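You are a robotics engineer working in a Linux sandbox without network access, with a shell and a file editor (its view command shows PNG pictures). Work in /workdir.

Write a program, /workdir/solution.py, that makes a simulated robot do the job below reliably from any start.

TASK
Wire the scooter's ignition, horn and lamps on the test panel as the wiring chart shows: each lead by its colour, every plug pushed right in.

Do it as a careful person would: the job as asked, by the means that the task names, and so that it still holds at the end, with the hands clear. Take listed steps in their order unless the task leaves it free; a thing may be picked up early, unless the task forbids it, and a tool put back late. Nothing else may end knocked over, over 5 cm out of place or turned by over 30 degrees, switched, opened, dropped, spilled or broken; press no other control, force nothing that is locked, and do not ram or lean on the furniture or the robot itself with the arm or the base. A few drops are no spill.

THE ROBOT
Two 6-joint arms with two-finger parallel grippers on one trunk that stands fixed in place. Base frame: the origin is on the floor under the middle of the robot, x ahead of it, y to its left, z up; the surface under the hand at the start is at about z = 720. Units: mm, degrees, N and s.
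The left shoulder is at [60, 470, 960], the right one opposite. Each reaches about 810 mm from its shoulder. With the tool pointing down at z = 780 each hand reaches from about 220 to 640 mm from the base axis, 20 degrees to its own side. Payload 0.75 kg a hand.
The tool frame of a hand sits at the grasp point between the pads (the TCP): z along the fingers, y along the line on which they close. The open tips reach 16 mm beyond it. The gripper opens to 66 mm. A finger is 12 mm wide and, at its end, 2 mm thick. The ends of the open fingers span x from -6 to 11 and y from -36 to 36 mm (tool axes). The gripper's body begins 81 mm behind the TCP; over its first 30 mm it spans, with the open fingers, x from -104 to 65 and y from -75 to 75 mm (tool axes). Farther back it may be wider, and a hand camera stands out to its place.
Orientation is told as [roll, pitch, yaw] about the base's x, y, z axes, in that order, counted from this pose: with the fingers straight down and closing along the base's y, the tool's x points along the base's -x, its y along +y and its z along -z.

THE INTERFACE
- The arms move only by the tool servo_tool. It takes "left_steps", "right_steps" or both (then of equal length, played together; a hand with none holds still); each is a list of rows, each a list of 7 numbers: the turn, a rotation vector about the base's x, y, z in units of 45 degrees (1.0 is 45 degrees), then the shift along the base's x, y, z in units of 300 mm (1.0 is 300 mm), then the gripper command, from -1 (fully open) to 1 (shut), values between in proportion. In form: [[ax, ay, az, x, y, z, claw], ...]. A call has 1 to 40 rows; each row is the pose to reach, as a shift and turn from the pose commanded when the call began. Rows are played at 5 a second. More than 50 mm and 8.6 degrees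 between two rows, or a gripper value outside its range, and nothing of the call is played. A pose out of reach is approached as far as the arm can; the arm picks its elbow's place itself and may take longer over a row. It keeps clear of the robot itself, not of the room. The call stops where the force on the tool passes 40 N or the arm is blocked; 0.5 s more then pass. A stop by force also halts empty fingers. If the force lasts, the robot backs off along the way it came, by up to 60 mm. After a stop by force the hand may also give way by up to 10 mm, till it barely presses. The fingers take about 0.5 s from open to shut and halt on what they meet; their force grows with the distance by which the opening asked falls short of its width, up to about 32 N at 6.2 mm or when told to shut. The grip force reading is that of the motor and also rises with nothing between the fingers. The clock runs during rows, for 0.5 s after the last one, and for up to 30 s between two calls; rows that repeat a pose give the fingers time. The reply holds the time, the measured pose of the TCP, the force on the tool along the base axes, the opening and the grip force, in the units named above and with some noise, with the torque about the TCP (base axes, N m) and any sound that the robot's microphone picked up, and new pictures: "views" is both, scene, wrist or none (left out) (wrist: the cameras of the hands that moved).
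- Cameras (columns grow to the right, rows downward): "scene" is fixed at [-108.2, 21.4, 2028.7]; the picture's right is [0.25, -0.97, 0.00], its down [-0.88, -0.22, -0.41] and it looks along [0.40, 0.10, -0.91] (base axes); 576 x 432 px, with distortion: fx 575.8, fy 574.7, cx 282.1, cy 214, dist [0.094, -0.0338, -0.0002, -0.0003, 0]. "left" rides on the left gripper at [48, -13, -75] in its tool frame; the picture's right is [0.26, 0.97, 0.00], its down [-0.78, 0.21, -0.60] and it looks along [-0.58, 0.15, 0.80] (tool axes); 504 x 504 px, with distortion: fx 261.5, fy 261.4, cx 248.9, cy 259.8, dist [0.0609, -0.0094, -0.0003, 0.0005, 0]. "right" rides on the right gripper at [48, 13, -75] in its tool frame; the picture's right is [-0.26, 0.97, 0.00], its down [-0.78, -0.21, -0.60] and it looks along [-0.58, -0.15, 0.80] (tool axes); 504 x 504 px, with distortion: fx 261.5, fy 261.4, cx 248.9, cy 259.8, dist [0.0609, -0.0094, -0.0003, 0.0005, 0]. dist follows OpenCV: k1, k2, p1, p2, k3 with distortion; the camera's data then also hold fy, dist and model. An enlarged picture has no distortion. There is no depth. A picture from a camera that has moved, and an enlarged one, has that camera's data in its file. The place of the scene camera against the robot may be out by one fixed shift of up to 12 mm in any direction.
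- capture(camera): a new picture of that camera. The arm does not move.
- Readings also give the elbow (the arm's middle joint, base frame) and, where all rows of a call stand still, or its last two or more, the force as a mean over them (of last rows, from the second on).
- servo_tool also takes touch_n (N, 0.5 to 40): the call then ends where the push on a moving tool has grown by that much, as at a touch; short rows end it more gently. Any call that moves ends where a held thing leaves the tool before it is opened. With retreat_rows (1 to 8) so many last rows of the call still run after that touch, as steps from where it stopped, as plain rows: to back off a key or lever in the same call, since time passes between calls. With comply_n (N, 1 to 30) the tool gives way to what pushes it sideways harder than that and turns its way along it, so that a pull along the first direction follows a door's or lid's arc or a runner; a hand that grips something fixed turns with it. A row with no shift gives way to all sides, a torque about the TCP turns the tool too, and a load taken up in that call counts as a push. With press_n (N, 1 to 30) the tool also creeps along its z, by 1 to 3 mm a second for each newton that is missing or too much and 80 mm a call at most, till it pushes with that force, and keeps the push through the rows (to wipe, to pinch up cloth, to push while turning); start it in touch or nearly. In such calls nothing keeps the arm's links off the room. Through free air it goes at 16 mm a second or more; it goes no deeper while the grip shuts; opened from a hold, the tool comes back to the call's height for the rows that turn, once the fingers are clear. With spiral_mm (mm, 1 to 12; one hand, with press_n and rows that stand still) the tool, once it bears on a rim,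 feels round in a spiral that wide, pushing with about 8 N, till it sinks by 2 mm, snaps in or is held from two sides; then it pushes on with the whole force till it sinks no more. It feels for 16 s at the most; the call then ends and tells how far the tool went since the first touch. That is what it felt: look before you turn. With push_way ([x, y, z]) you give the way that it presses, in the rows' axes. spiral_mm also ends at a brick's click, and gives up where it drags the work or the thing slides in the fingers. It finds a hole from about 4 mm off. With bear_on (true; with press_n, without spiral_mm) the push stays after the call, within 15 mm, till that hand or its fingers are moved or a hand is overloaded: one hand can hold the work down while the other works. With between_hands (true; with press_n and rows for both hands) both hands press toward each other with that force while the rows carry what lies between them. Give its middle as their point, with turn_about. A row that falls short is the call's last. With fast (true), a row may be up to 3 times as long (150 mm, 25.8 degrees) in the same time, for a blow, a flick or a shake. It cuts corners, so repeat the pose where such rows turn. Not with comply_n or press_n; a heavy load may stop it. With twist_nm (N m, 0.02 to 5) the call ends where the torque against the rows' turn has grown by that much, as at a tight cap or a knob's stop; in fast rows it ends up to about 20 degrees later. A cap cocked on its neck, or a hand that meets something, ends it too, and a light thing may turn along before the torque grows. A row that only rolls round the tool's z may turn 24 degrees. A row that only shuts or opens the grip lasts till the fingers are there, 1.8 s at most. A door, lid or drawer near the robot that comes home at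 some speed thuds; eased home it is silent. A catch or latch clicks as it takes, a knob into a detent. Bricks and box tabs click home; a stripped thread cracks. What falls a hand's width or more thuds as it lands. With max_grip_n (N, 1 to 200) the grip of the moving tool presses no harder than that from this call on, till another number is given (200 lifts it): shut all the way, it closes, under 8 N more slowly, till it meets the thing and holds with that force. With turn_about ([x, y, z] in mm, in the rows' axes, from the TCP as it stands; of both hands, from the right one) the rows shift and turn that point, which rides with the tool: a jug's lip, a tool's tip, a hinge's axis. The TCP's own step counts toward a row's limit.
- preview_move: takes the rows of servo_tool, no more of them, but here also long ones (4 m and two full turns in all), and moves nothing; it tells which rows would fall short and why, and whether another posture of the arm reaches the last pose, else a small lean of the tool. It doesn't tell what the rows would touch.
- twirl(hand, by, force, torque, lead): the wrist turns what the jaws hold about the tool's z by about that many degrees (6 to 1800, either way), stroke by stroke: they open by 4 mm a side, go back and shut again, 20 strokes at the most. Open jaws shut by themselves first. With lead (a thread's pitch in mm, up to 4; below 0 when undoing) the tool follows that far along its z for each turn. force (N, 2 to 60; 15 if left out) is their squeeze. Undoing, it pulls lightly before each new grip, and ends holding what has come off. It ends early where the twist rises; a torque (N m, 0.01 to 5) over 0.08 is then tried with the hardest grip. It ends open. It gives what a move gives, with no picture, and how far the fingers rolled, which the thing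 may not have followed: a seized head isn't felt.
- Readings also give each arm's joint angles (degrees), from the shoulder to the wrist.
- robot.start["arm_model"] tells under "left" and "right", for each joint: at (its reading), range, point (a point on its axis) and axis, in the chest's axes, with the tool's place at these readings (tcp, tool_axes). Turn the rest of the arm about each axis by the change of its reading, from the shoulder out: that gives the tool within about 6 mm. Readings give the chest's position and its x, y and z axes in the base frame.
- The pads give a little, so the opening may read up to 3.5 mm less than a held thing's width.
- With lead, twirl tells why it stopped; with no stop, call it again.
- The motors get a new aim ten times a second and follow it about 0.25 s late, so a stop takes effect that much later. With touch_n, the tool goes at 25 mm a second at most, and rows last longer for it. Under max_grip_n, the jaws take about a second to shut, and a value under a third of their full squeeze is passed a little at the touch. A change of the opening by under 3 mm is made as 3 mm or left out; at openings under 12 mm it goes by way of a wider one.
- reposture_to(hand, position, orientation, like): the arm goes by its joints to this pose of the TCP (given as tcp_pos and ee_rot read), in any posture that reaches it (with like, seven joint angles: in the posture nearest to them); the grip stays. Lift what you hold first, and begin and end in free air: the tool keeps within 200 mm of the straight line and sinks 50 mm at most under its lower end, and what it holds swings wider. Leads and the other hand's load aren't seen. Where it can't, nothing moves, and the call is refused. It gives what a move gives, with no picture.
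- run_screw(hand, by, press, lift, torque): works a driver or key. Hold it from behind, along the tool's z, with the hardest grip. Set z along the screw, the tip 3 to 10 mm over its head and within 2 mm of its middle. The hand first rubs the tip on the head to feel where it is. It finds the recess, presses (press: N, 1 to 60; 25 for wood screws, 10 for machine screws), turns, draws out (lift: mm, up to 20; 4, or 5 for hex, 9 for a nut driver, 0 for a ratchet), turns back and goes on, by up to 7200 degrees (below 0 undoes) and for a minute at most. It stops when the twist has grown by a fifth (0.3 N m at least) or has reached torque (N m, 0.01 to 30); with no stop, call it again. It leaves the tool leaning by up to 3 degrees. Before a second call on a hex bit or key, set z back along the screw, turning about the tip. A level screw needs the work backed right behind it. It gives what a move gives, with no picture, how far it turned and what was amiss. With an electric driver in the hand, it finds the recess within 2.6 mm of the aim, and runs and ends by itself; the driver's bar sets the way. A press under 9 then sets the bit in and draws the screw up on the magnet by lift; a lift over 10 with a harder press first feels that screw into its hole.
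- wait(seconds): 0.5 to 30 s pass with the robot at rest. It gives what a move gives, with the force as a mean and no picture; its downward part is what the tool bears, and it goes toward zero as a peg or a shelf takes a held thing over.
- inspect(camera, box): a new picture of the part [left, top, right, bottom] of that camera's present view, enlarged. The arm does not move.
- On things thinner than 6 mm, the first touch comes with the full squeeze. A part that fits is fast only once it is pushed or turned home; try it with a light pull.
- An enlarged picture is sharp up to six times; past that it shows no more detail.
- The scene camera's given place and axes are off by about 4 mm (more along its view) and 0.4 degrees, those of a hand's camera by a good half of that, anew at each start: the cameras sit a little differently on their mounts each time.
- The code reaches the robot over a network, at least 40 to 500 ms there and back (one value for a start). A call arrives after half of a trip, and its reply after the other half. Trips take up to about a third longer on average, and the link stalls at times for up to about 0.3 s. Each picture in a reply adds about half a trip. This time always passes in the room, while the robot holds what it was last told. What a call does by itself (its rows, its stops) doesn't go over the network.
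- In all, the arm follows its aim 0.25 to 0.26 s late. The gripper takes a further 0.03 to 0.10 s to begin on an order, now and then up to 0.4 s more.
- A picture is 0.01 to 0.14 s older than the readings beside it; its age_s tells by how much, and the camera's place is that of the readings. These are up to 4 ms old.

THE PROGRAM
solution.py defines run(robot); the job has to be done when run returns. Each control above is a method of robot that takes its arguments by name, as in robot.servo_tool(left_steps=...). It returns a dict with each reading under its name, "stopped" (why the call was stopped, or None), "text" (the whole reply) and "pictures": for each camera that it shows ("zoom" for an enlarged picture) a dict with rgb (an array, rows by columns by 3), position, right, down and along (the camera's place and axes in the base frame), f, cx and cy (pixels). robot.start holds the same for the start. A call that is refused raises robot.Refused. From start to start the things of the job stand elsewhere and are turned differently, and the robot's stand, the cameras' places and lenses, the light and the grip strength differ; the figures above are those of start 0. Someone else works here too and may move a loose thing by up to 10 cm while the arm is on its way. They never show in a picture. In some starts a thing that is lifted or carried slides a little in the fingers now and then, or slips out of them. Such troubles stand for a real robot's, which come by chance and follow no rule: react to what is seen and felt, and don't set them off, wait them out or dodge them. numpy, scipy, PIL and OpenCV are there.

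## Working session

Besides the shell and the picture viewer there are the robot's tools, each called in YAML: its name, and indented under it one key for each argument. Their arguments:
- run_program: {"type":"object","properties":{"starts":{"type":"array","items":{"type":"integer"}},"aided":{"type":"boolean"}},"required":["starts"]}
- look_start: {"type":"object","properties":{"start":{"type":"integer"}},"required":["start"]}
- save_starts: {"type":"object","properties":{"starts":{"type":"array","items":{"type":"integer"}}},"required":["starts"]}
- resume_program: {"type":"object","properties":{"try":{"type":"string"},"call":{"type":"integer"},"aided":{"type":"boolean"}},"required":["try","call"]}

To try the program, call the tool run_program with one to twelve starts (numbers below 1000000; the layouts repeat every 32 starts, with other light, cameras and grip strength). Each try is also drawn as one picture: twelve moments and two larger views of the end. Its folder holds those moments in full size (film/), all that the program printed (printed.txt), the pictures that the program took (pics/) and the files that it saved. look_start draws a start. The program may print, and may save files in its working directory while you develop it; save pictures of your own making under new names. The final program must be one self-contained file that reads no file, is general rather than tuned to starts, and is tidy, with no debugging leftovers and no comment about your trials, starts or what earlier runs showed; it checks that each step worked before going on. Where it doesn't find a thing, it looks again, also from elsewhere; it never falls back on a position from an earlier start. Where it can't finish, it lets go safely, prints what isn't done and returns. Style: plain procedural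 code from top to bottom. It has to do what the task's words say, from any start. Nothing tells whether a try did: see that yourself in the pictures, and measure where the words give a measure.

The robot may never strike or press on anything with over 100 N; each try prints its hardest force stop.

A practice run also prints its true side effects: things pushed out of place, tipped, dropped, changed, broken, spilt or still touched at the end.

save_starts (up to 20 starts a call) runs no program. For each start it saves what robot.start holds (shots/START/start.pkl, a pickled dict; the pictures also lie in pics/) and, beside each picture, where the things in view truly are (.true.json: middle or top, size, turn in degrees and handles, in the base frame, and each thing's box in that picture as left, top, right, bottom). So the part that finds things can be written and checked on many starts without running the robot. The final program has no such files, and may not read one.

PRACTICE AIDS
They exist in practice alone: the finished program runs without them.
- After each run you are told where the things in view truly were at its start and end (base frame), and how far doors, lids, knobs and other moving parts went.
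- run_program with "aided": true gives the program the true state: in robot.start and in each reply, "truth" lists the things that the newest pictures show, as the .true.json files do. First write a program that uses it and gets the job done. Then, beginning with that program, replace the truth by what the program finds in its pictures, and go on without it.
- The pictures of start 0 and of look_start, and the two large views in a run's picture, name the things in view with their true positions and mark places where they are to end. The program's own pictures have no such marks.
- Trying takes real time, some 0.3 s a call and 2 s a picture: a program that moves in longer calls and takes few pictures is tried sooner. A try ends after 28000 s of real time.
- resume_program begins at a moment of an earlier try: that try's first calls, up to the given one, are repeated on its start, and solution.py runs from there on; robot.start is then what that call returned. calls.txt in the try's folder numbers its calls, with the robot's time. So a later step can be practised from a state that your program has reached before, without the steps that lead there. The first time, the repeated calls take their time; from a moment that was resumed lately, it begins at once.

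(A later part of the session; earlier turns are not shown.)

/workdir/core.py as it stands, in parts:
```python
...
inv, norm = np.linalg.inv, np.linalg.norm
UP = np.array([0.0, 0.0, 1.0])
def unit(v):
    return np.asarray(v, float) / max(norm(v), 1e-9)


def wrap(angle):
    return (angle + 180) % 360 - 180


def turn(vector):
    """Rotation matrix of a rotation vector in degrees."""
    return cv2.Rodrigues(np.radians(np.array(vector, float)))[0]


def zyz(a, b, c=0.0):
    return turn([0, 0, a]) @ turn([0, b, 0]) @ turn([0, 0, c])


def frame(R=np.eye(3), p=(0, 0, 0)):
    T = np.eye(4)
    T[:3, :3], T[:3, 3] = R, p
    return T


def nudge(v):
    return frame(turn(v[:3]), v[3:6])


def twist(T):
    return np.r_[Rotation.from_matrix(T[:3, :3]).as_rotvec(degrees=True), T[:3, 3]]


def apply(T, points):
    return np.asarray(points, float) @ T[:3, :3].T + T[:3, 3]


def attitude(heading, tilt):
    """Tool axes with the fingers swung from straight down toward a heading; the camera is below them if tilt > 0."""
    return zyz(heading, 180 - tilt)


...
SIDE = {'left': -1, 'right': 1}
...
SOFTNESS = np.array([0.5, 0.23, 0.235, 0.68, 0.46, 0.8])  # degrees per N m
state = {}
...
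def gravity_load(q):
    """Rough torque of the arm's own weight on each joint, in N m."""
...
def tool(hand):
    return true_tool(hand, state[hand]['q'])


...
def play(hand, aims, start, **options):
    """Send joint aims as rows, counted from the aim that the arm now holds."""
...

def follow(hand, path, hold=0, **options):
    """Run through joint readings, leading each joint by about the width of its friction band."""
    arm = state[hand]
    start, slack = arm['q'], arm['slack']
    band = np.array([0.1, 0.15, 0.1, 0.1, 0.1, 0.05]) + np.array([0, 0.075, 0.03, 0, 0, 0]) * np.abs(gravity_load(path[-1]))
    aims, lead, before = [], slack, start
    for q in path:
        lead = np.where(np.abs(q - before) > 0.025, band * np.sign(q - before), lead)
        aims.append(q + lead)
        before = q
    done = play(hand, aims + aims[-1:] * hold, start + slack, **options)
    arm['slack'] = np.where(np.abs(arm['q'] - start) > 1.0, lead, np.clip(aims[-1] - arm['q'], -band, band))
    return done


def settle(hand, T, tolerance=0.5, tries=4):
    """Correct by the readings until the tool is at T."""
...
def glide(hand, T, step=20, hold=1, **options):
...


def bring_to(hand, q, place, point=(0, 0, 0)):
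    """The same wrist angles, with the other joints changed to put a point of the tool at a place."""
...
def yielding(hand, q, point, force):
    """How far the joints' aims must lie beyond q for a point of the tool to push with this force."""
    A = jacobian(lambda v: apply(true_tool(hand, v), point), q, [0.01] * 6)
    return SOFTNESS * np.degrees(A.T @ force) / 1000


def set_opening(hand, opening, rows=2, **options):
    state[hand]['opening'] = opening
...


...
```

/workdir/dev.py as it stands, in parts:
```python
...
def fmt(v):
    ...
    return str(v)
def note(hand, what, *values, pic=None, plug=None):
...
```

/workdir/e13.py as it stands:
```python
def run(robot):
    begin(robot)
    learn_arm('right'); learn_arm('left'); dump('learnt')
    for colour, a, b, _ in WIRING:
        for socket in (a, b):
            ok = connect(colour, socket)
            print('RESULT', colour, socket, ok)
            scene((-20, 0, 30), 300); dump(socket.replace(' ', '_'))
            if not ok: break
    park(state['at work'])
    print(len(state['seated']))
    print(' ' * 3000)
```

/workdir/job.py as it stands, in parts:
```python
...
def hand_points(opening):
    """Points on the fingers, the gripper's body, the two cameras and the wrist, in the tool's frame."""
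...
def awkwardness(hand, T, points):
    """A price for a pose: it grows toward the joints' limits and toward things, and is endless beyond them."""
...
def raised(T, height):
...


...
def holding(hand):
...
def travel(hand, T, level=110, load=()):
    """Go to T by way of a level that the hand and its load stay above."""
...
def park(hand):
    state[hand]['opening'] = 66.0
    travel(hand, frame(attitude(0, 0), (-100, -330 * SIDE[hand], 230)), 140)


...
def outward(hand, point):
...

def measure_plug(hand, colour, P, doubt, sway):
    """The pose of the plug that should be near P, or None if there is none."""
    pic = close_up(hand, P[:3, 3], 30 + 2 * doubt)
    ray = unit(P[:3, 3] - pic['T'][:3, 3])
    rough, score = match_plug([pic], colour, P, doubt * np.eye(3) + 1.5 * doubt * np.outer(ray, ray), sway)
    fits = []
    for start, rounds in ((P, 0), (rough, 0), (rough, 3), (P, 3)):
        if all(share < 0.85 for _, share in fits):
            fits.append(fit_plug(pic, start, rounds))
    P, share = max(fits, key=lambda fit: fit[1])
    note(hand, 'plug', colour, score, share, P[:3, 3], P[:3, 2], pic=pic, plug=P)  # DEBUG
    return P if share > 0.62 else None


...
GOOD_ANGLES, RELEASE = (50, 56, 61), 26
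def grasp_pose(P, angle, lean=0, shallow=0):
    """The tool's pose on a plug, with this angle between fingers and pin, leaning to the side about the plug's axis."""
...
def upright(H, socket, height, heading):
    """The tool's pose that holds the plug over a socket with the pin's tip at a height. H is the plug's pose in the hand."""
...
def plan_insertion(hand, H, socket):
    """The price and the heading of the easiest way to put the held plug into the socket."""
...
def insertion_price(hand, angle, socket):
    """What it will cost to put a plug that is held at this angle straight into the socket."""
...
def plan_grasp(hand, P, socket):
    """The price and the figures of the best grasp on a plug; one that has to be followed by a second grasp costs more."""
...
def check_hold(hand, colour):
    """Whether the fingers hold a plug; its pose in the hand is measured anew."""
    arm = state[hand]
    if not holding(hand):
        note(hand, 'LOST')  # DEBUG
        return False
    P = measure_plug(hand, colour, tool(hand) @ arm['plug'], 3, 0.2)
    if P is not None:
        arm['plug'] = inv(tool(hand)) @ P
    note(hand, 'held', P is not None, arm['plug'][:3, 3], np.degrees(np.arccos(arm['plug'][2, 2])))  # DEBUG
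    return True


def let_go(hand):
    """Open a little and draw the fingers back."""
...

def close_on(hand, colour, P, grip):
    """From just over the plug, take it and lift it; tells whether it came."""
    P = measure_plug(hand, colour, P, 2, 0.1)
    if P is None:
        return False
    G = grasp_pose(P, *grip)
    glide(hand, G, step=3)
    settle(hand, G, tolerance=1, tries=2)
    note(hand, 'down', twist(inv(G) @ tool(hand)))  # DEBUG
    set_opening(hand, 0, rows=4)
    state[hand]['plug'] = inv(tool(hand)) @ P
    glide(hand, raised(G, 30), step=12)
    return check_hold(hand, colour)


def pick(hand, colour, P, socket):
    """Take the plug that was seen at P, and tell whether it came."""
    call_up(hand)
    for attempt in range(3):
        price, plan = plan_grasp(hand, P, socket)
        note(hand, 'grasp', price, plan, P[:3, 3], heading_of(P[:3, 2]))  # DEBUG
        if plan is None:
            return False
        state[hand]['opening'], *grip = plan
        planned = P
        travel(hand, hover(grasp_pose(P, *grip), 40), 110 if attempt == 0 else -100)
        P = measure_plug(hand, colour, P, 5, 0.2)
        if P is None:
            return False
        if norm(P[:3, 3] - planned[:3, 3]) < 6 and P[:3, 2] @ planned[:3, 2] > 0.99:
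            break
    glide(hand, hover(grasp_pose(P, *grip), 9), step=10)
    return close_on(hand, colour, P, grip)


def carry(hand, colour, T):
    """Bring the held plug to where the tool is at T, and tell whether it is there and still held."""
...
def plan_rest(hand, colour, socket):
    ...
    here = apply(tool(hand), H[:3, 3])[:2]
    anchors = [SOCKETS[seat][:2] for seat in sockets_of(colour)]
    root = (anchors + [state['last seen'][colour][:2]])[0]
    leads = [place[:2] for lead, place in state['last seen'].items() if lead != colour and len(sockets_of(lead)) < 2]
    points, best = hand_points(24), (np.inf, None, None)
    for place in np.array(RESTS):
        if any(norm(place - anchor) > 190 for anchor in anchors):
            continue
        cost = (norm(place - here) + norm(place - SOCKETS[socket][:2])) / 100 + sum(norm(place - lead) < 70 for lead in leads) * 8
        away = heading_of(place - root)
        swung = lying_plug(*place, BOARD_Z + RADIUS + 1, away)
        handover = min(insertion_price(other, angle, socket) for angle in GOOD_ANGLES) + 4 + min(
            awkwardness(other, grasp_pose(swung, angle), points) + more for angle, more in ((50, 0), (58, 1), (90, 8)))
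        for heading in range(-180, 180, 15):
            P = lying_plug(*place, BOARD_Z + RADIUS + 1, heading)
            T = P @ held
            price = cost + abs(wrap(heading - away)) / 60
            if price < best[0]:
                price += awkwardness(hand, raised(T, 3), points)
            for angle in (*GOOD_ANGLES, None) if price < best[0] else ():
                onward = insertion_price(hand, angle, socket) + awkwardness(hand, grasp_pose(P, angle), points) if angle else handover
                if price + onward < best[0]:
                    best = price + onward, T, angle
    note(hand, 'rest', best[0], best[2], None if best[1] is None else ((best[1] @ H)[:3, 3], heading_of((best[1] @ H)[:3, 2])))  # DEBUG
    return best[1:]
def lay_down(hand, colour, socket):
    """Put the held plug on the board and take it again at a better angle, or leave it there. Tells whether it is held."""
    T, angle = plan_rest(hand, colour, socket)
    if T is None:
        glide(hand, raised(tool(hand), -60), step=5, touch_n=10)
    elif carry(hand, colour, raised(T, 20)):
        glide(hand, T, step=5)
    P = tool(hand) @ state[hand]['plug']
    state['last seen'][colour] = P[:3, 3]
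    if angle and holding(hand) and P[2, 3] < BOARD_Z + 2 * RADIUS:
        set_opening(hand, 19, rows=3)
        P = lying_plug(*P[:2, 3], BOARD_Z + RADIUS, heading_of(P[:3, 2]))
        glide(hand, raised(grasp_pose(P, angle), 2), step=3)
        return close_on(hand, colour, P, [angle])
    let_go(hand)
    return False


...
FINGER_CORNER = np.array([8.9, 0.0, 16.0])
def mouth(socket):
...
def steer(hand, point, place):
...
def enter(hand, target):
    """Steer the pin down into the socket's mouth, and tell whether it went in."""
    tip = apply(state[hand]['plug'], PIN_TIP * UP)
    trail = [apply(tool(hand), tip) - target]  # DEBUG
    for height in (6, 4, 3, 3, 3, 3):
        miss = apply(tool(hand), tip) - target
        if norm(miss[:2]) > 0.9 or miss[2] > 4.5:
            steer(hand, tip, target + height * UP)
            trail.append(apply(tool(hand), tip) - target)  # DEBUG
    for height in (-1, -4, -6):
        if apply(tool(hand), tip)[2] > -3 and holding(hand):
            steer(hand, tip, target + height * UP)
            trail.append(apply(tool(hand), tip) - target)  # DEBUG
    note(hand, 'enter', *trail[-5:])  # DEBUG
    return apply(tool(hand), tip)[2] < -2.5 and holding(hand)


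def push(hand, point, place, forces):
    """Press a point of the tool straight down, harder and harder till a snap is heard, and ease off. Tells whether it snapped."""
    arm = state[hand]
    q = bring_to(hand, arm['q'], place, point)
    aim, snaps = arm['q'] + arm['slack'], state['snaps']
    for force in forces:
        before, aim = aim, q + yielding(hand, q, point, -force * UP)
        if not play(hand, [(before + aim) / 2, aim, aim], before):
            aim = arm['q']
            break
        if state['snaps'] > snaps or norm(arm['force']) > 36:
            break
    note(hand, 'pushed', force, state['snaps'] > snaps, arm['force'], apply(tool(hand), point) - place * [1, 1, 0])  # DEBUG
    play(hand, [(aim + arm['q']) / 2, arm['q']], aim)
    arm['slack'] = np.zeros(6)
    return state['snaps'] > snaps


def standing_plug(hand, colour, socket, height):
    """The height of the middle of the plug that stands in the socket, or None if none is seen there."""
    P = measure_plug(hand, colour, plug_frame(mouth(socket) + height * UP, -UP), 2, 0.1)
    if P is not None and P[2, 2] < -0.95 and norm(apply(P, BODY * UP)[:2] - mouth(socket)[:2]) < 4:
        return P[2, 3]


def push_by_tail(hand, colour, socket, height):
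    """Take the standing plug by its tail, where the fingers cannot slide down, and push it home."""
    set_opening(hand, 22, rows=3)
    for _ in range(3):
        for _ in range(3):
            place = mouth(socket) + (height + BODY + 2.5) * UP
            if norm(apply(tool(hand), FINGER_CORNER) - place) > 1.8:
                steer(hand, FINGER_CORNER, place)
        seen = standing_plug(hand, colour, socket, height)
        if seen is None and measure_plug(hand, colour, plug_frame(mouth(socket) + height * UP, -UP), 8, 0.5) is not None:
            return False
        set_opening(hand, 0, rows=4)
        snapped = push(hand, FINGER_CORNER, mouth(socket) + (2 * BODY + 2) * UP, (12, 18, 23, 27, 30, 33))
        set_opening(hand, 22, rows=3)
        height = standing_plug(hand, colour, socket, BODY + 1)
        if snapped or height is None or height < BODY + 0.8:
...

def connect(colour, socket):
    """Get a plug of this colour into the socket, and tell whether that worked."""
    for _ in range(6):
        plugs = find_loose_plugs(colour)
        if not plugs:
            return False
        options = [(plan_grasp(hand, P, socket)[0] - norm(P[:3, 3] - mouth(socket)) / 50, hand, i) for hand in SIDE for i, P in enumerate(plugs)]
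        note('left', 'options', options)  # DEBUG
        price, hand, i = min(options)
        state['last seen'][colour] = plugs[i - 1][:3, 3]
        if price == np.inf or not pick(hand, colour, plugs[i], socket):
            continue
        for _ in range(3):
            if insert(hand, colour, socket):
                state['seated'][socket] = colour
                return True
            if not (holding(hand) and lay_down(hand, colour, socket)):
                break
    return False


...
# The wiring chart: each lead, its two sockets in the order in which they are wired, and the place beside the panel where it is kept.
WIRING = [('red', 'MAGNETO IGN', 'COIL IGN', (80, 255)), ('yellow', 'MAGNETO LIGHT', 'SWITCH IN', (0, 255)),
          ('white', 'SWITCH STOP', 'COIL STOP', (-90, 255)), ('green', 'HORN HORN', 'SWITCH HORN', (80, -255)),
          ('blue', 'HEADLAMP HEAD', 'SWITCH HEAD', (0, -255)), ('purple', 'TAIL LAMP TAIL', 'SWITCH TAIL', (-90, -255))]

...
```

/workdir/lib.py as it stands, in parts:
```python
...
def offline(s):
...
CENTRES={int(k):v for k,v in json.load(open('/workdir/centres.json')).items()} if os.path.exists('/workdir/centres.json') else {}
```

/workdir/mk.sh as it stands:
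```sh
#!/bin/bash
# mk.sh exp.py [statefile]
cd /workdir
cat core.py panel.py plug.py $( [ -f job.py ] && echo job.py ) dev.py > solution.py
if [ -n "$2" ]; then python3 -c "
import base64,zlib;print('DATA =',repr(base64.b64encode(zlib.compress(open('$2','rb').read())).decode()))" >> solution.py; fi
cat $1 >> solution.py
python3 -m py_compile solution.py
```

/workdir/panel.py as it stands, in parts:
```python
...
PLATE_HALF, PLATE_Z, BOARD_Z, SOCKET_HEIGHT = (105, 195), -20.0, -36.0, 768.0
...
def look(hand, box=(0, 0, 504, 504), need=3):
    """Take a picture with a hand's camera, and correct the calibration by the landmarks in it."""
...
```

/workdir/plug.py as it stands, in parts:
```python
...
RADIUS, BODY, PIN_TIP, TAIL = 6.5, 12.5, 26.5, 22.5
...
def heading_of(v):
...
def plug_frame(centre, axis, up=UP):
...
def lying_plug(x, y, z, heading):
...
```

View /workdir/tmp/m.png

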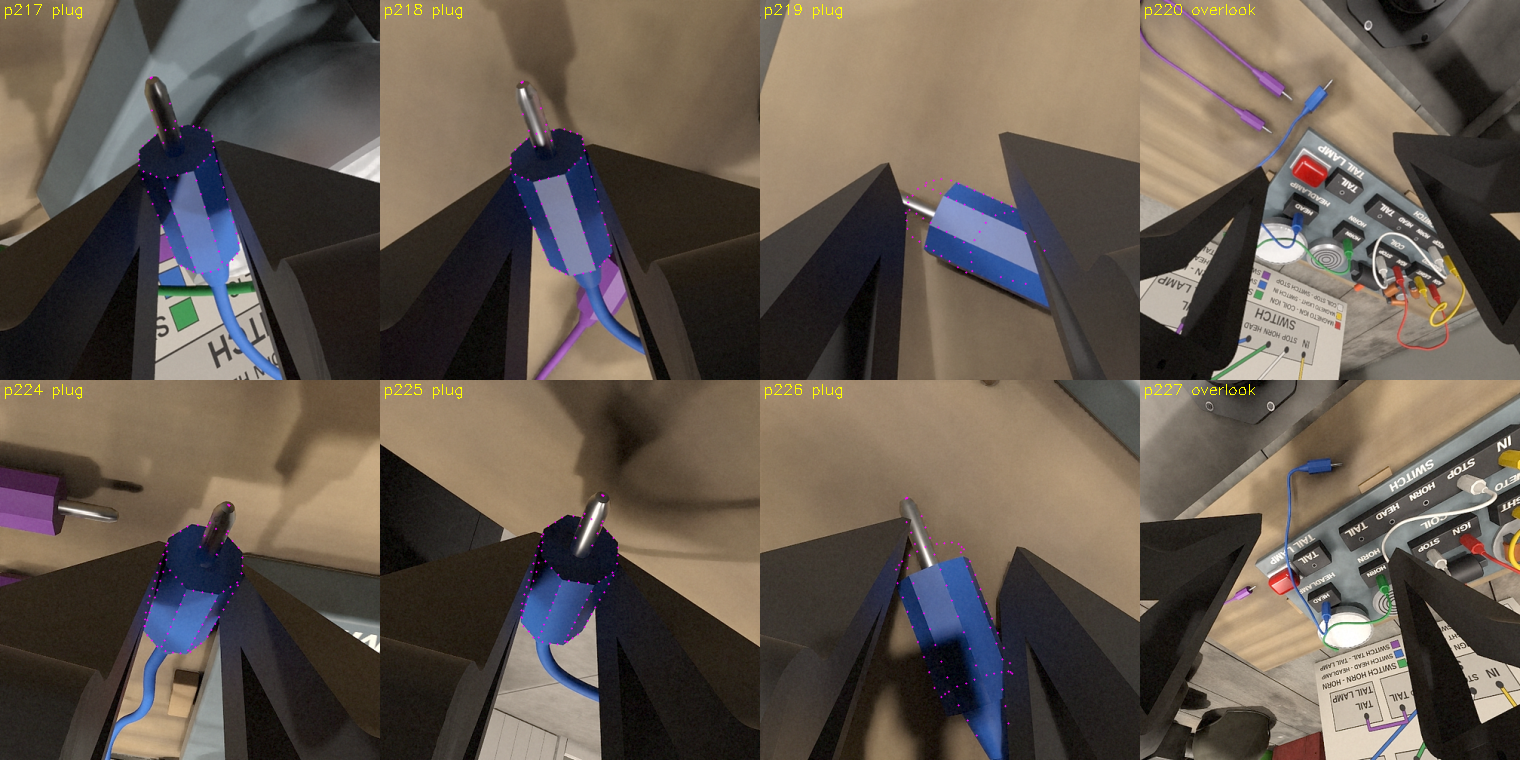

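```bash
cd /workdir && python3 - <<'EOF'
j=open('job.py').read()
def sub(a,b,n=1):
    global j
    assert a in j, a
    j=j.replace(a,b)
sub('''    travel(hand, frame(attitude(0, 0), (-100, -330 * SIDE[hand], 230)), 140)''',
'''    travel(hand, inv(nudge(state['x'][:6])) @ frame(attitude(0, 0), (310, -440 * SIDE[hand], SOCKET_HEIGHT + 260)), 140)''')
sub('''def measure_plug(hand, colour, P, doubt, sway):
    """The pose of the plug that should be near P, or None if there is none."""''','''def measure_plug(hand, colour, P, doubt, sway, least=0.62):
    """The pose of the plug that should be near P, or None if too few of its edges are seen."""''')
sub('''    for start, rounds in ((P, 0), (rough, 0), (rough, 3), (P, 3)):
        if all(share < 0.85 for _, share in fits):''','''    for start, rounds in ((P, 0), (rough, 0), (rough, 2), (P, 2)):
        if all(share < least + 0.18 for _, share in fits):''')
sub("    return P if share > 0.62 else None","    return P if share > least else None")
sub('''    P = measure_plug(hand, colour, tool(hand) @ arm['plug'], 3, 0.2)
    if P is not None:
        arm['plug'] = inv(tool(hand)) @ P
''','''    P = measure_plug(hand, colour, tool(hand) @ arm['plug'], 3, 0.2, least=0.52)
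    if P is not None and np.abs(apply(inv(tool(hand)) @ P, [UP * PIN_TIP, -UP * BODY])[:, 1]).max() < 2.5:
        arm['plug'] = inv(tool(hand)) @ P
''')
a=j.index('def close_on'); b=j.index('def pick(')
j=j[:a]+'''def close_on(hand, colour, P, G):
    """Go to the grasp G on the plug at P, take it and lift it; tells whether it came."""
    glide(hand, G, step=3)
    settle(hand, G, tolerance=1, tries=2)
    note(hand, 'down', twist(inv(G) @ tool(hand)))  # DEBUG
    set_opening(hand, 0, rows=4)
    state[hand]['plug'] = inv(tool(hand)) @ P
    glide(hand, raised(G, 30), step=12)
    return check_hold(hand, colour)


'''+j[b:]
sub('''    return close_on(hand, colour, P, grip)
''','''    P = measure_plug(hand, colour, P, 2, 0.1)
    return P is not None and close_on(hand, colour, P, grasp_pose(P, *grip))
''')
sub('''        set_opening(hand, 19, rows=3)
        P = lying_plug(*P[:2, 3], BOARD_Z + RADIUS, heading_of(P[:3, 2]))
        glide(hand, raised(grasp_pose(P, angle), 2), step=3)
        return close_on(hand, colour, P, [angle])
''','''        set_opening(hand, 15.5, rows=3)
        P = lying_plug(*P[:2, 3], BOARD_Z + RADIUS, heading_of(P[:3, 2]))
        return close_on(hand, colour, P, grasp_pose(P, angle))
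''')
sub('''        glide(hand, T, step=5)
    P = tool''','''        glide(hand, T, step=5)
        settle(hand, T, tolerance=1.5, tries=2)
    P = tool''')
sub("price = cost + abs(wrap(heading - away)) / 60","price = cost + abs(wrap(heading - away)) / 45")
sub("sum(norm(place - lead) < 70 for lead in leads) * 8","sum(norm((place - lead) * [1, 0.7]) < 78 for lead in leads) * 8")
a=j.index('def push('); b=j.index('def connect(')
j=j[:a]+'''def push(hand, point, place, forces):
    """Press a point of the tool down, harder each round till one round after a snap, and ease off. Tells whether it snapped.
    The push rocks to and fro, since a plug jams unless it stands straight."""
    arm = state[hand]
    q = bring_to(hand, arm['q'], place, point)
    out = zyz(outward(hand, place), 90)[:, 2]
    aim, snaps, bias = arm['q'] + arm['slack'], state['snaps'], np.zeros(3)
    trail = []  # DEBUG
    for force in forces:
        last = state['snaps'] > snaps
        aims = [q + yielding(hand, q, point, bias + s * min(force / 2, 6) * out - force * UP) for s in (0, -1, -1, 0, 1, 1, 0, 0)]
        done = play(hand, aims, aim)
        aim = aims[-1] if done else arm['q']
        miss = apply(tool(hand), point) - place
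        bias = np.clip(bias - 2 * miss * [1, 1, 0], -7, 7)
        trail += [force, miss + place * UP, round(arm['force'][2]), '*' * (state['snaps'] - snaps)]  # DEBUG
        if last or not done or norm(miss[:2]) > 5 or norm(arm['force']) > 33 or (force > 6 and miss[2] > 7):
            break
    note(hand, 'pushed', *trail)  # DEBUG
    play(hand, [(aim + arm['q']) / 2, arm['q']], aim)
    arm['slack'] = np.zeros(6)
    return state['snaps'] > snaps


def shortfall(hand, colour, socket):
    """How far the plug that stands in the socket is from being right down, or None if none is seen there."""
    P = measure_plug(hand, colour, plug_frame(mouth(socket) + (BODY + 1) * UP, -UP), 2, 0.1, least=0.52)
    if P is not None and P[2, 2] < -0.95 and norm(apply(P, BODY * UP)[:2] - mouth(socket)[:2]) < 3:
        return P[2, 3] - BODY


def see_home(hand, colour, socket, snapped):
    """With the open fingers just behind a plug that stands in its socket: make sure that it is right down.
    If it is not, it is pushed by its tail, where the fingers cannot slide."""
    for attempt in range(4):
        short = shortfall(hand, colour, socket)
        note(hand, 'short', short)  # DEBUG
        if snapped if short is None else short < (1.7 if snapped else 0.3):
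            return True
        if attempt == 3:
            return False
        place = mouth(socket) + 1.5 * unit(tool(hand)[:3, 2] * [1, 1, 0]) + (2 * BODY + 1.5 + (4 if short is None else short)) * UP
        for back in (8, 3, 0, 0):
            steer(hand, FINGER_CORNER + back * UP, place + back / 2 * UP)
        set_opening(hand, 0, rows=4)
        if state[hand]['gap'] < 3:
            let_go(hand)
            return False
        snapped |= push(hand, FINGER_CORNER, place * [1, 1, 0] + (2 * BODY + 3) * UP, (12, 17, 22, 26, 28))
        let_go(hand)


def insert(hand, colour, socket):
    """Carry the held plug to the socket and push it home, and tell whether that worked."""
    arm = state[hand]
    for along, across in ((0, 0), (0, 0), (1.5, 0), (-1.5, 0), (0, 1.5), (0, -1.5)):
        price, heading = plan_insertion(hand, arm['plug'], socket)
        note(hand, 'insertion', price, heading)  # DEBUG
        if price == np.inf or not carry(hand, colour, upright(arm['plug'], socket, 22, heading)):
            return False
        if awkwardness(hand, upright(arm['plug'], socket, -15, heading), hand_points(RELEASE)) == np.inf:
            continue
        glide(hand, upright(arm['plug'], socket, 10, heading), step=8)
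        pic = look(hand, (90, 0, 410, 320))
        note(hand, 'over', pic['marks'], pic=pic)  # DEBUG
        if not check_hold(hand, colour):
            return False
        target, tip = mouth(socket) + turn([0, 0, heading]) @ [along, across, 0], apply(arm['plug'], PIN_TIP * UP)
        if enter(hand, target):
            snapped = push(hand, tip, mouth(socket) - 11 * UP, (4, 9, 13, 17, 20, 22))
            if snapped or (check_hold(hand, colour) and apply(tool(hand) @ arm['plug'], PIN_TIP * UP)[2] < -6):
                let_go(hand)
                return see_home(hand, colour, socket, snapped)
        glide(hand, raised(tool(hand), 20), step=5)
        if not check_hold(hand, colour):
            return False
    return False


'''+j[b:]
sub("    return apply(tool(hand), tip)[2] < -2.5 and holding(hand)","    return apply(tool(hand), tip)[2] < -0.8 and holding(hand)")
sub('''plan_grasp(hand, P, socket)[0] - norm(P[:3, 3] - mouth(socket)) / 50, hand, i)''','''plan_grasp(hand, P, socket)[0] + norm(P[:3, 3] - state['last seen'][colour]) / 5, hand, i)''')
sub('''WIRING = [('red', 'MAGNETO IGN', 'COIL IGN', (80, 255)), ('yellow', 'MAGNETO LIGHT', 'SWITCH IN', (0, 255)),
          ('white', 'SWITCH STOP', 'COIL STOP', (-90, 255)), ('green', 'HORN HORN', 'SWITCH HORN', (80, -255)),
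          ('blue', 'HEADLAMP HEAD', 'SWITCH HEAD', (0, -255)), ('purple', 'TAIL LAMP TAIL', 'SWITCH TAIL', (-90, -255))]''',
'''WIRING = [('red', 'MAGNETO IGN', 'COIL IGN', (60, 255)), ('yellow', 'MAGNETO LIGHT', 'SWITCH IN', (20, 255)),
          ('white', 'SWITCH STOP', 'COIL STOP', (-70, 255)), ('green', 'HORN HORN', 'SWITCH HORN', (110, -255)),
          ('blue', 'HEADLAMP HEAD', 'SWITCH HEAD', (20, -255)), ('purple', 'TAIL LAMP TAIL', 'SWITCH TAIL', (-70, -255))]''')
open('job.py','w').write(j)
c=open('core.py').read()
c=c.replace('''def follow(hand''','''def friction_band(load):
    """How far each joint's aim must lead before the joint moves, in degrees."""
    return np.array([0.1, 0.15, 0.1, 0.1, 0.1, 0.05]) + np.array([0, 0.075, 0.03, 0, 0, 0]) * np.abs(load)


def follow(hand''')
c=c.replace("    band = np.array([0.1, 0.15, 0.1, 0.1, 0.1, 0.05]) + np.array([0, 0.075, 0.03, 0, 0, 0]) * np.abs(gravity_load(path[-1]))\n","    band = friction_band(gravity_load(path[-1]))\n")
c=c.replace('''to push with this force."""''','''to push down with this force."""''')
c=c.replace("    return SOFTNESS * np.degrees(A.T @ force) / 1000\n","    torque = np.degrees(A.T @ force) / 1000\n    return SOFTNESS * torque + friction_band(gravity_load(q) - torque) * [0, 0.8, 0, 0, 0, 0]\n")
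open('core.py','w').write(c)
EOF
cat > t20.py <<'EOF'
exec(open('/workdir/lib.py').read())
for s in sorted(CENTRES, key=lambda s: np.hypot(CENTRES[s][0]+50, CENTRES[s][1]+220))[::-1][:12]+[5,17]:
    offline(s); state['seated']={k:'x' for k in ['MAGNETO IGN','COIL IGN','MAGNETO LIGHT','SWITCH IN','SWITCH STOP','COIL STOP']}
    print(s,CENTRES[s],[fmt(plan_grasp('right',lying_plug(x,-252,-29.3,90),'HORN HORN')) for x in (60,109)], fmt([min(insertion_price(h,a,'HORN HORN') for a in GOOD_ANGLES) for h in SIDE]))
EOF
python3 t20.py; ./mk.sh e13.py
```

```text
1 [541.0, 147.0] ['(17.79, (21, 56, -12, 2.90))', '(inf, None)'] (0.44, 9.76)
30 [546.0, 104.0] ['(10.54, (24, 50, -7, 1.40))', '(inf, None)'] (0.81, 2.91)
13 [541.0, 97.0] ['(8.90, (32, 50, 0, 0))', '(inf, None)'] (0.84, 2.36)
21 [496.0, 127.0] ['(6.45, (32, 50, 0, 0))', '(11.40, (24, 50, -7, 1.40))'] (0.36, 2.08)
6 [444.0, 183.0] ['(6.73, (32, 50, 0, 0))', '(10.88, (24, 50, -7, 1.40))'] (0.00, 3.09)
10 [446.0, 173.0] ['(6.16, (32, 50, 0, 0))', '(10.25, (24, 50, -7, 1.40))'] (0.00, 2.60)
20 [487.0, 106.0] ['(4.90, (32, 50, 0, 0))', '(9.30, (24, 50, -7, 1.40))'] (0.44, 1.12)
19 [441.0, 169.0] ['(5.71, (32, 50, 0, 0))', '(9.67, (24, 50, -7, 1.40))'] (0.00, 2.28)
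31 [495.0, 85.0] ['(4.65, (32, 50, 0, 0))', '(9.09, (24, 50, -7, 1.40))'] (0.60, 0.85)
16 [493.0, 88.0] ['(4.65, (32, 50, 0, 0))', '(9.06, (24, 50, -7, 1.40))'] (0.57, 0.88)
2 [490.0, 91.0] ['(4.61, (32, 50, 0, 0))', '(8.96, (24, 50, -7, 1.40))'] (0.54, 0.89)
28 [490.0, 85.0] ['(4.43, (32, 50, 0, 0))', '(8.73, (24, 50, -7, 1.40))'] (0.58, 0.76)
5 [385.0, 132.0] ['(3.35, (32, 50, 0, 0))', '(6.60, (24, 50, -7, 1.40))'] (0.02, 0.28)
17 [489.0, 47.0] ['(3.74, (32, 50, 0, 0))', '(7.79, (24, 50, -7, 1.40))'] (0.89, 0.33)
```

```bash
cd /workdir; ls; wc -l core.py panel.py plug.py job.py dev.py e13.py solution.py; cat mk.sh; cat e13.py; cat dev.py; cat log.sh
```

```text
__pycache__
base.py
centres.json
core.py
dev.py
e1.py
e10.py
e11.py
e12.py
e13.py
e14.py
e15.py
e16.py
e2.py
e3.py
e4.py
e5.py
e6.py
e7.py
e8.py
e9.py
fit.py
font.py
job.py
job_v1.py
lib.py
log.sh
mk.sh
ortho.py
panel.py
pics
plug.py
plug_old.py
ref.py
runs
shots
show.py
solution.py
st.py
start0
t1.py
t10.py
t11.py
t12.py
t13.py
t14.py
t15.py
t16.py
t17.py
t18.py
t19.py
t2.py
t20.py
t3.py
t4.py
t5.py
t6.py
t7.py
t8.py
t9.py
tmp
vis.py
   260 core.py
   212 panel.py
   186 plug.py
   534 job.py
    31 dev.py
    12 e13.py
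  1235 solution.py
  2470 total
#!/bin/bash
# mk.sh exp.py [statefile]
cd /workdir
cat core.py panel.py plug.py $( [ -f job.py ] && echo job.py ) dev.py > solution.py
if [ -n "$2" ]; then python3 -c "
import base64,zlib;print('DATA =',repr(base64.b64encode(zlib.compress(open('$2','rb').read())).decode()))" >> solution.py; fi
cat $1 >> solution.py
python3 -m py_compile solution.py
def run(robot):
    begin(robot)
    learn_arm('right'); learn_arm('left'); dump('learnt')
    for colour, a, b, _ in WIRING:
        for socket in (a, b):
            ok = connect(colour, socket)
            print('RESULT', colour, socket, ok)
            scene((-20, 0, 30), 300); dump(socket.replace(' ', '_'))
            if not ok: break
    park(state['at work'])
    print(len(state['seated']))
    print(' ' * 3000)


import pickle
np.set_printoptions(precision=2, suppress=True, linewidth=250)
count = [0]
def slim():
    return {k: v for k, v in state.items() if k not in ('robot', 'marks', 'reply')}
def fmt(v):
    if isinstance(v, (float, np.floating)): return '%.2f' % v
    if isinstance(v, (tuple, list)): return '(' + ', '.join(fmt(a) for a in v) + ')'
    if isinstance(v, np.ndarray): return '[' + ' '.join(('%.2f' if np.abs(v).max() < 1.01 else '%.1f') % a for a in v.ravel()) + ']'
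    return str(v)
def note(hand, what, *values, pic=None, plug=None):
    r = state['reply']; name = ''
    if pic is not None:
        count[0] += 1; name = 'p%03d' % count[0]
        small = dict(pic); small['png'] = cv2.imencode('.png', small.pop('rgb'))[1].tobytes()
        pickle.dump(dict(pic=small, state=slim(), plug=plug, what=what), open(name + '.pkl', 'wb'))
    print('%6.1f' % r['clock'], hand[0], what, name, *[fmt(v) for v in values], '|', *tool(hand)[:3, 3].round().astype(int), 'q', *state[hand]['q'].round().astype(int), 'g', state[hand]['gap'])
def dump(name='state'):
    pickle.dump(slim(), open(name + '.pkl', 'wb')); print('dumped', name, 'at', state['reply']['clock'])
def restore(robot, data):
    import base64, zlib
    state.update(pickle.loads(zlib.decompress(base64.b64decode(data)))); state['robot'] = robot; state.setdefault('snaps', 0); state['prices'] = {}; state['marks'] = draw_marks(); take_readings(robot.start)
def scene(centre, half=200):
    pic = state['robot'].start['pictures'].get('scene') if 'scenecam' not in state else state['scenecam']
    pic = state['scenecam'] = {k: v for k, v in pic.items() if k != 'rgb'}
    c = apply(nudge(state['x'][:6]), centre)
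    u, v = pixels(pic, c, camera_frame(pic)); w = min(half * pic['f'] / norm(c - pic['position']), 288)
    u = np.clip(u, w, 576 - w); v = np.clip(v, .75 * w, 432 - .75 * w)
    note('left', 'scene', pic=state['robot'].inspect(camera='scene', box=[int(u - w), int(v - .75 * w), int(u + w), int(v + .75 * w)])['pictures']['zoom'])
#!/bin/bash
# log.sh run [pattern] [width]
grep -E "${2:-RESULT|pushed|lay down|depth|grasp|insertion}" runs/$1/printed.txt | sed -e 's/ it sank and bears again.*/ SANK/' -e 's/the force on the tool passed its limit.*/FORCE/' -e 's/  */ /g' | cut -c1-${3:-130}
```

```bash
cd /workdir; cat core.py
```

```text
import cv2
import numpy as np
from scipy.ndimage import gaussian_filter1d
from scipy.spatial.transform import Rotation

# ---------------------------------------------------------------- geometry

inv, norm = np.linalg.inv, np.linalg.norm
UP = np.array([0.0, 0.0, 1.0])


def unit(v):
    return np.asarray(v, float) / max(norm(v), 1e-9)


def wrap(angle):
    return (angle + 180) % 360 - 180


def turn(vector):
    """Rotation matrix of a rotation vector in degrees."""
    return cv2.Rodrigues(np.radians(np.array(vector, float)))[0]


def zyz(a, b, c=0.0):
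    return turn([0, 0, a]) @ turn([0, b, 0]) @ turn([0, 0, c])


def frame(R=np.eye(3), p=(0, 0, 0)):
    T = np.eye(4)
    T[:3, :3], T[:3, 3] = R, p
    return T


def nudge(v):
    return frame(turn(v[:3]), v[3:6])


def twist(T):
    return np.r_[Rotation.from_matrix(T[:3, :3]).as_rotvec(degrees=True), T[:3, 3]]


def apply(T, points):
    return np.asarray(points, float) @ T[:3, :3].T + T[:3, 3]


def attitude(heading, tilt):
    """Tool axes with the fingers swung from straight down toward a heading; the camera is below them if tilt > 0."""
    return zyz(heading, 180 - tilt)


# ---------------------------------------------------------------- arm model

SIDE = {'left': -1, 'right': 1}
UPPER_ARM, FOREARM, HAND, CRANK = 305.94, 300.0, 200.0, 11.31
LIMITS = np.array([[-170, -100, 30, -160, 8, -163], [170, 67, 170, 160, 115, 163]], float)
SOFTNESS = np.array([0.5, 0.23, 0.235, 0.68, 0.46, 0.8])  # degrees per N m
state = {}


def forward(hand, q):
    forearm = zyz(q[0], q[1] + q[2])
    R = forearm @ zyz(*q[3:])
    wrist = state[hand]['shoulder'] + UPPER_ARM * zyz(q[0], q[1] + CRANK)[:, 2] + FOREARM * forearm[:, 2]
    return frame(R, wrist + HAND * R[:, 2])


def inverse(hand, T):
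    """Elbow-up joint angles for a tool pose in the base frame, clipped to the arm's length."""
    w = T[:3, 3] - HAND * T[:3, 2] - state[hand]['shoulder']
    d = np.clip(norm(w), 20, UPPER_ARM + FOREARM - 0.01)
    lean = np.degrees(np.arctan2(np.hypot(w[0], w[1]), w[2]))
    upper = lean - np.degrees(np.arccos((UPPER_ARM ** 2 + d * d - FOREARM ** 2) / (2 * UPPER_ARM * d)))
    fore = lean + np.degrees(np.arccos((FOREARM ** 2 + d * d - UPPER_ARM ** 2) / (2 * FOREARM * d)))
    waist = np.degrees(np.arctan2(w[1], w[0]))
    W = zyz(waist, fore).T @ T[:3, :3]
    wrist = np.degrees([np.arctan2(W[1, 2], W[0, 2]), np.arccos(np.clip(W[2, 2], -1, 1)), np.arctan2(W[2, 1], -W[2, 0])])
    return np.r_[waist, upper - CRANK, fore - upper + CRANK, wrist]


def gravity_load(q):
    """Rough torque of the arm's own weight on each joint, in N m."""
    upper, fore = zyz(q[0], q[1] + CRANK), zyz(q[0], q[1] + q[2])
    tool = fore @ zyz(*q[3:])
    wrist = 0.95 * (90 * tool[:, 2] - 8 * tool[:, 0])
    elbow = wrist + 1.36 * FOREARM * fore[:, 2]
    shoulder = elbow + 2.24 * UPPER_ARM * upper[:, 2]
    axes = [UP, upper[:, 1], upper[:, 1], fore[:, 2], fore @ zyz(q[3], 0)[:, 1], tool[:, 2]]
    return np.array([m[0] * a[1] - m[1] * a[0] for m, a in zip([shoulder, shoulder, elbow, wrist, wrist, wrist], axes)]) * 9.81e-3


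# The calibration vector holds the panel's pose, then for each arm: joint offsets, joint sag per N m,
# the error of the arm's foot, that of the camera's mount, and a remainder that only holds near the last look.
ARM_SPREAD = np.r_[[2.0] * 6, 0.001, 0.15, 0.2, 0.6, 0.6, 0.3, [0.15] * 3, [1.0] * 3, [0.3] * 3, [2.0] * 3, [0.15] * 3, [0.7] * 3]
OFFSET, SAG, FOOT, MOUNT, REST = (slice(6 * i, 6 * i + 6) for i in range(5))


def arm_part(hand):
    return slice(6, 36) if hand == 'left' else slice(36, 66)


def nearness(hand, q):
    return np.exp(-np.abs(q - state[hand]['seen_at']).max() / 25)


def true_tool(hand, q, x=None):
    """Where the tool really is over the panel when the joints read q."""
    x = state['x'] if x is None else x
    arm = x[arm_part(hand)]
    foot = frame(p=state[hand]['shoulder'])
    T = foot @ nudge(arm[FOOT]) @ inv(foot) @ forward(hand, q + arm[OFFSET] + arm[SAG] * gravity_load(q))
    return inv(nudge(x[:6])) @ T @ nudge(arm[REST] * nearness(hand, q))


def tool_camera(hand, x=None):
    x = state['x'] if x is None else x
    return state[hand]['mount'] @ nudge(x[arm_part(hand)][MOUNT])


def joints_for(hand, T):
    """The joint readings at which the tool really is at T."""
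    aim = nudge(state['x'][:6]) @ T
    for _ in range(3):
        q = inverse(hand, aim)
        aim = forward(hand, q) @ inv(true_tool(hand, q)) @ T
    return inverse(hand, aim)


def tool(hand):
    return true_tool(hand, state[hand]['q'])


def jacobian(function, x, steps):
    base = function(x)
    return np.stack([(function(x + np.eye(len(x))[i] * s) - base) / s if s else 0 * base for i, s in enumerate(steps)], 1)


def calibrate(hand, residual):
    """Kalman update of the calibration; residual(x) is in units of its own noise."""
    x0, P = state['x'], state['P']
    steps = np.zeros(len(x0))
    steps[:6] = steps[arm_part(hand)] = 0.01
    x = x0
    for _ in range(3):
        A = jacobian(residual, x, steps)
        gain = P @ A.T @ inv(A @ P @ A.T + np.eye(len(A)))
        x, before = x0 - gain @ (residual(x) - A @ (x - x0)), x
        if np.abs(x - before).max() < 0.5:
            break
    keep = np.eye(len(x)) - gain @ A
    state['x'], state['P'] = x, keep @ P @ keep.T + gain @ gain.T


# ---------------------------------------------------------------- motion

def take_readings(reply):
    state['reply'] = reply
    state['snaps'] += 'snap' in reply.get('text', '')
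    for hand in SIDE:
        R = Rotation.from_euler('xyz', reply[hand + '_ee_rot'], degrees=True).as_matrix() @ attitude(0, 0)
        arm = state[hand]
        arm['q'] = inverse(hand, frame(R, reply[hand + '_tcp_pos']))
        arm['gap'] = reply[hand + '_finger_gap']
        arm['force'] = np.array(reply[hand + '_ft_force'], float)


def play(hand, aims, start, **options):
    """Send joint aims as rows, counted from the aim that the arm now holds."""
    claw = float(np.clip(1 - state[hand]['opening'] / 33, -1, 1))
    poses = [forward(hand, start)]
    for a, b in zip([start] + aims, aims):
        step = twist(inv(poses[-1]) @ forward(hand, b))
        n = int(max(norm(step[:3]) / 7.5, norm(step[3:]) / 42)) + 1
        poses += [forward(hand, a + (b - a) * (i + 1) / n) for i in range(n)]
    for first in range(0, len(poses) - 1, 40):
        origin = poses[first]
        rows = [[*map(float, twist(T @ inv(origin))[:3] / 45), *map(float, (T[:3, 3] - origin[:3, 3]) / 300), claw]
                for T in poses[first + 1:first + 41]]
        take_readings(state['robot'].servo_tool(**{hand + '_steps': rows}, **options))
        if state['reply']['stopped']:
            note(hand, 'STOP', state[hand]['force'], state['reply']['stopped'][:100])  # DEBUG
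            return False
    return True


def friction_band(load):
    """How far each joint's aim must lead before the joint moves, in degrees."""
    return np.array([0.1, 0.15, 0.1, 0.1, 0.1, 0.05]) + np.array([0, 0.075, 0.03, 0, 0, 0]) * np.abs(load)


def follow(hand, path, hold=0, **options):
    """Run through joint readings, leading each joint by about the width of its friction band."""
    arm = state[hand]
    start, slack = arm['q'], arm['slack']
    band = friction_band(gravity_load(path[-1]))
    aims, lead, before = [], slack, start
    for q in path:
        lead = np.where(np.abs(q - before) > 0.025, band * np.sign(q - before), lead)
        aims.append(q + lead)
        before = q
    done = play(hand, aims + aims[-1:] * hold, start + slack, **options)
    arm['slack'] = np.where(np.abs(arm['q'] - start) > 1.0, lead, np.clip(aims[-1] - arm['q'], -band, band))
    return done


def settle(hand, T, tolerance=0.5, tries=4):
    """Correct by the readings until the tool is at T."""
    for _ in range(tries):
        miss = twist(inv(T) @ tool(hand))
        if norm(miss[3:]) < tolerance and norm(miss[:3]) < 0.7 + tolerance / 3:
            return True
        follow(hand, [joints_for(hand, T)], hold=1)
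    return False


def line(hand, start, end, step):
    """Joint readings along a straight move of the tool."""
    change = twist(end @ inv(start))[:3]
    n = int(max(norm(end[:3, 3] - start[:3, 3]) / step, norm(change) / 6)) + 1
    return [joints_for(hand, frame(turn(change * s) @ start[:3, :3], start[:3, 3] + (end[:3, 3] - start[:3, 3]) * s))
            for s in np.arange(1, n + 1) / n]


def glide(hand, T, step=20, hold=1, **options):
    return follow(hand, line(hand, tool(hand), T, step), hold, **options)


def bring_to(hand, q, place, point=(0, 0, 0)):
    """The same wrist angles, with the other joints changed to put a point of the tool at a place."""
    def miss(v):
        return apply(true_tool(hand, np.r_[v, q[3:]]), point) - place

    v = q[:3]
    for _ in range(4):
        A = jacobian(miss, v, [0.01] * 3)
        v = np.maximum(v - inv(A.T @ A + 0.05 * np.eye(3)) @ A.T @ miss(v), [-180, -180, 20])
    return np.r_[v, q[3:]]


def yielding(hand, q, point, force):
    """How far the joints' aims must lie beyond q for a point of the tool to push down with this force."""
    A = jacobian(lambda v: apply(true_tool(hand, v), point), q, [0.01] * 6)
    torque = np.degrees(A.T @ force) / 1000
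    return SOFTNESS * torque + friction_band(gravity_load(q) - torque) * [0, 0.8, 0, 0, 0, 0]


def set_opening(hand, opening, rows=2, **options):
    state[hand]['opening'] = opening
    q = state[hand]['q']
    play(hand, [q] * rows, q, **options)


def start_up(robot):
    state['robot'], state['snaps'] = robot, 0
    for hand in SIDE:
        shoulder = np.array(robot.start['arm_model'][hand]['point'][1]) + np.round(robot.start['chest position'])
        state[hand] = dict(shoulder=shoulder, opening=66.0, plug=None, slack=np.zeros(6), seen_at=np.zeros(6))
        right, along = unit([-0.256 * SIDE[hand], 0.9667, 0]), unit([-0.5768, -0.1528 * SIDE[hand], 0.8025])
        state[hand]['mount'] = frame(np.c_[right, np.cross(along, right), along], [47.7, 12.65 * SIDE[hand], -75.25])
    take_readings(robot.start)
```

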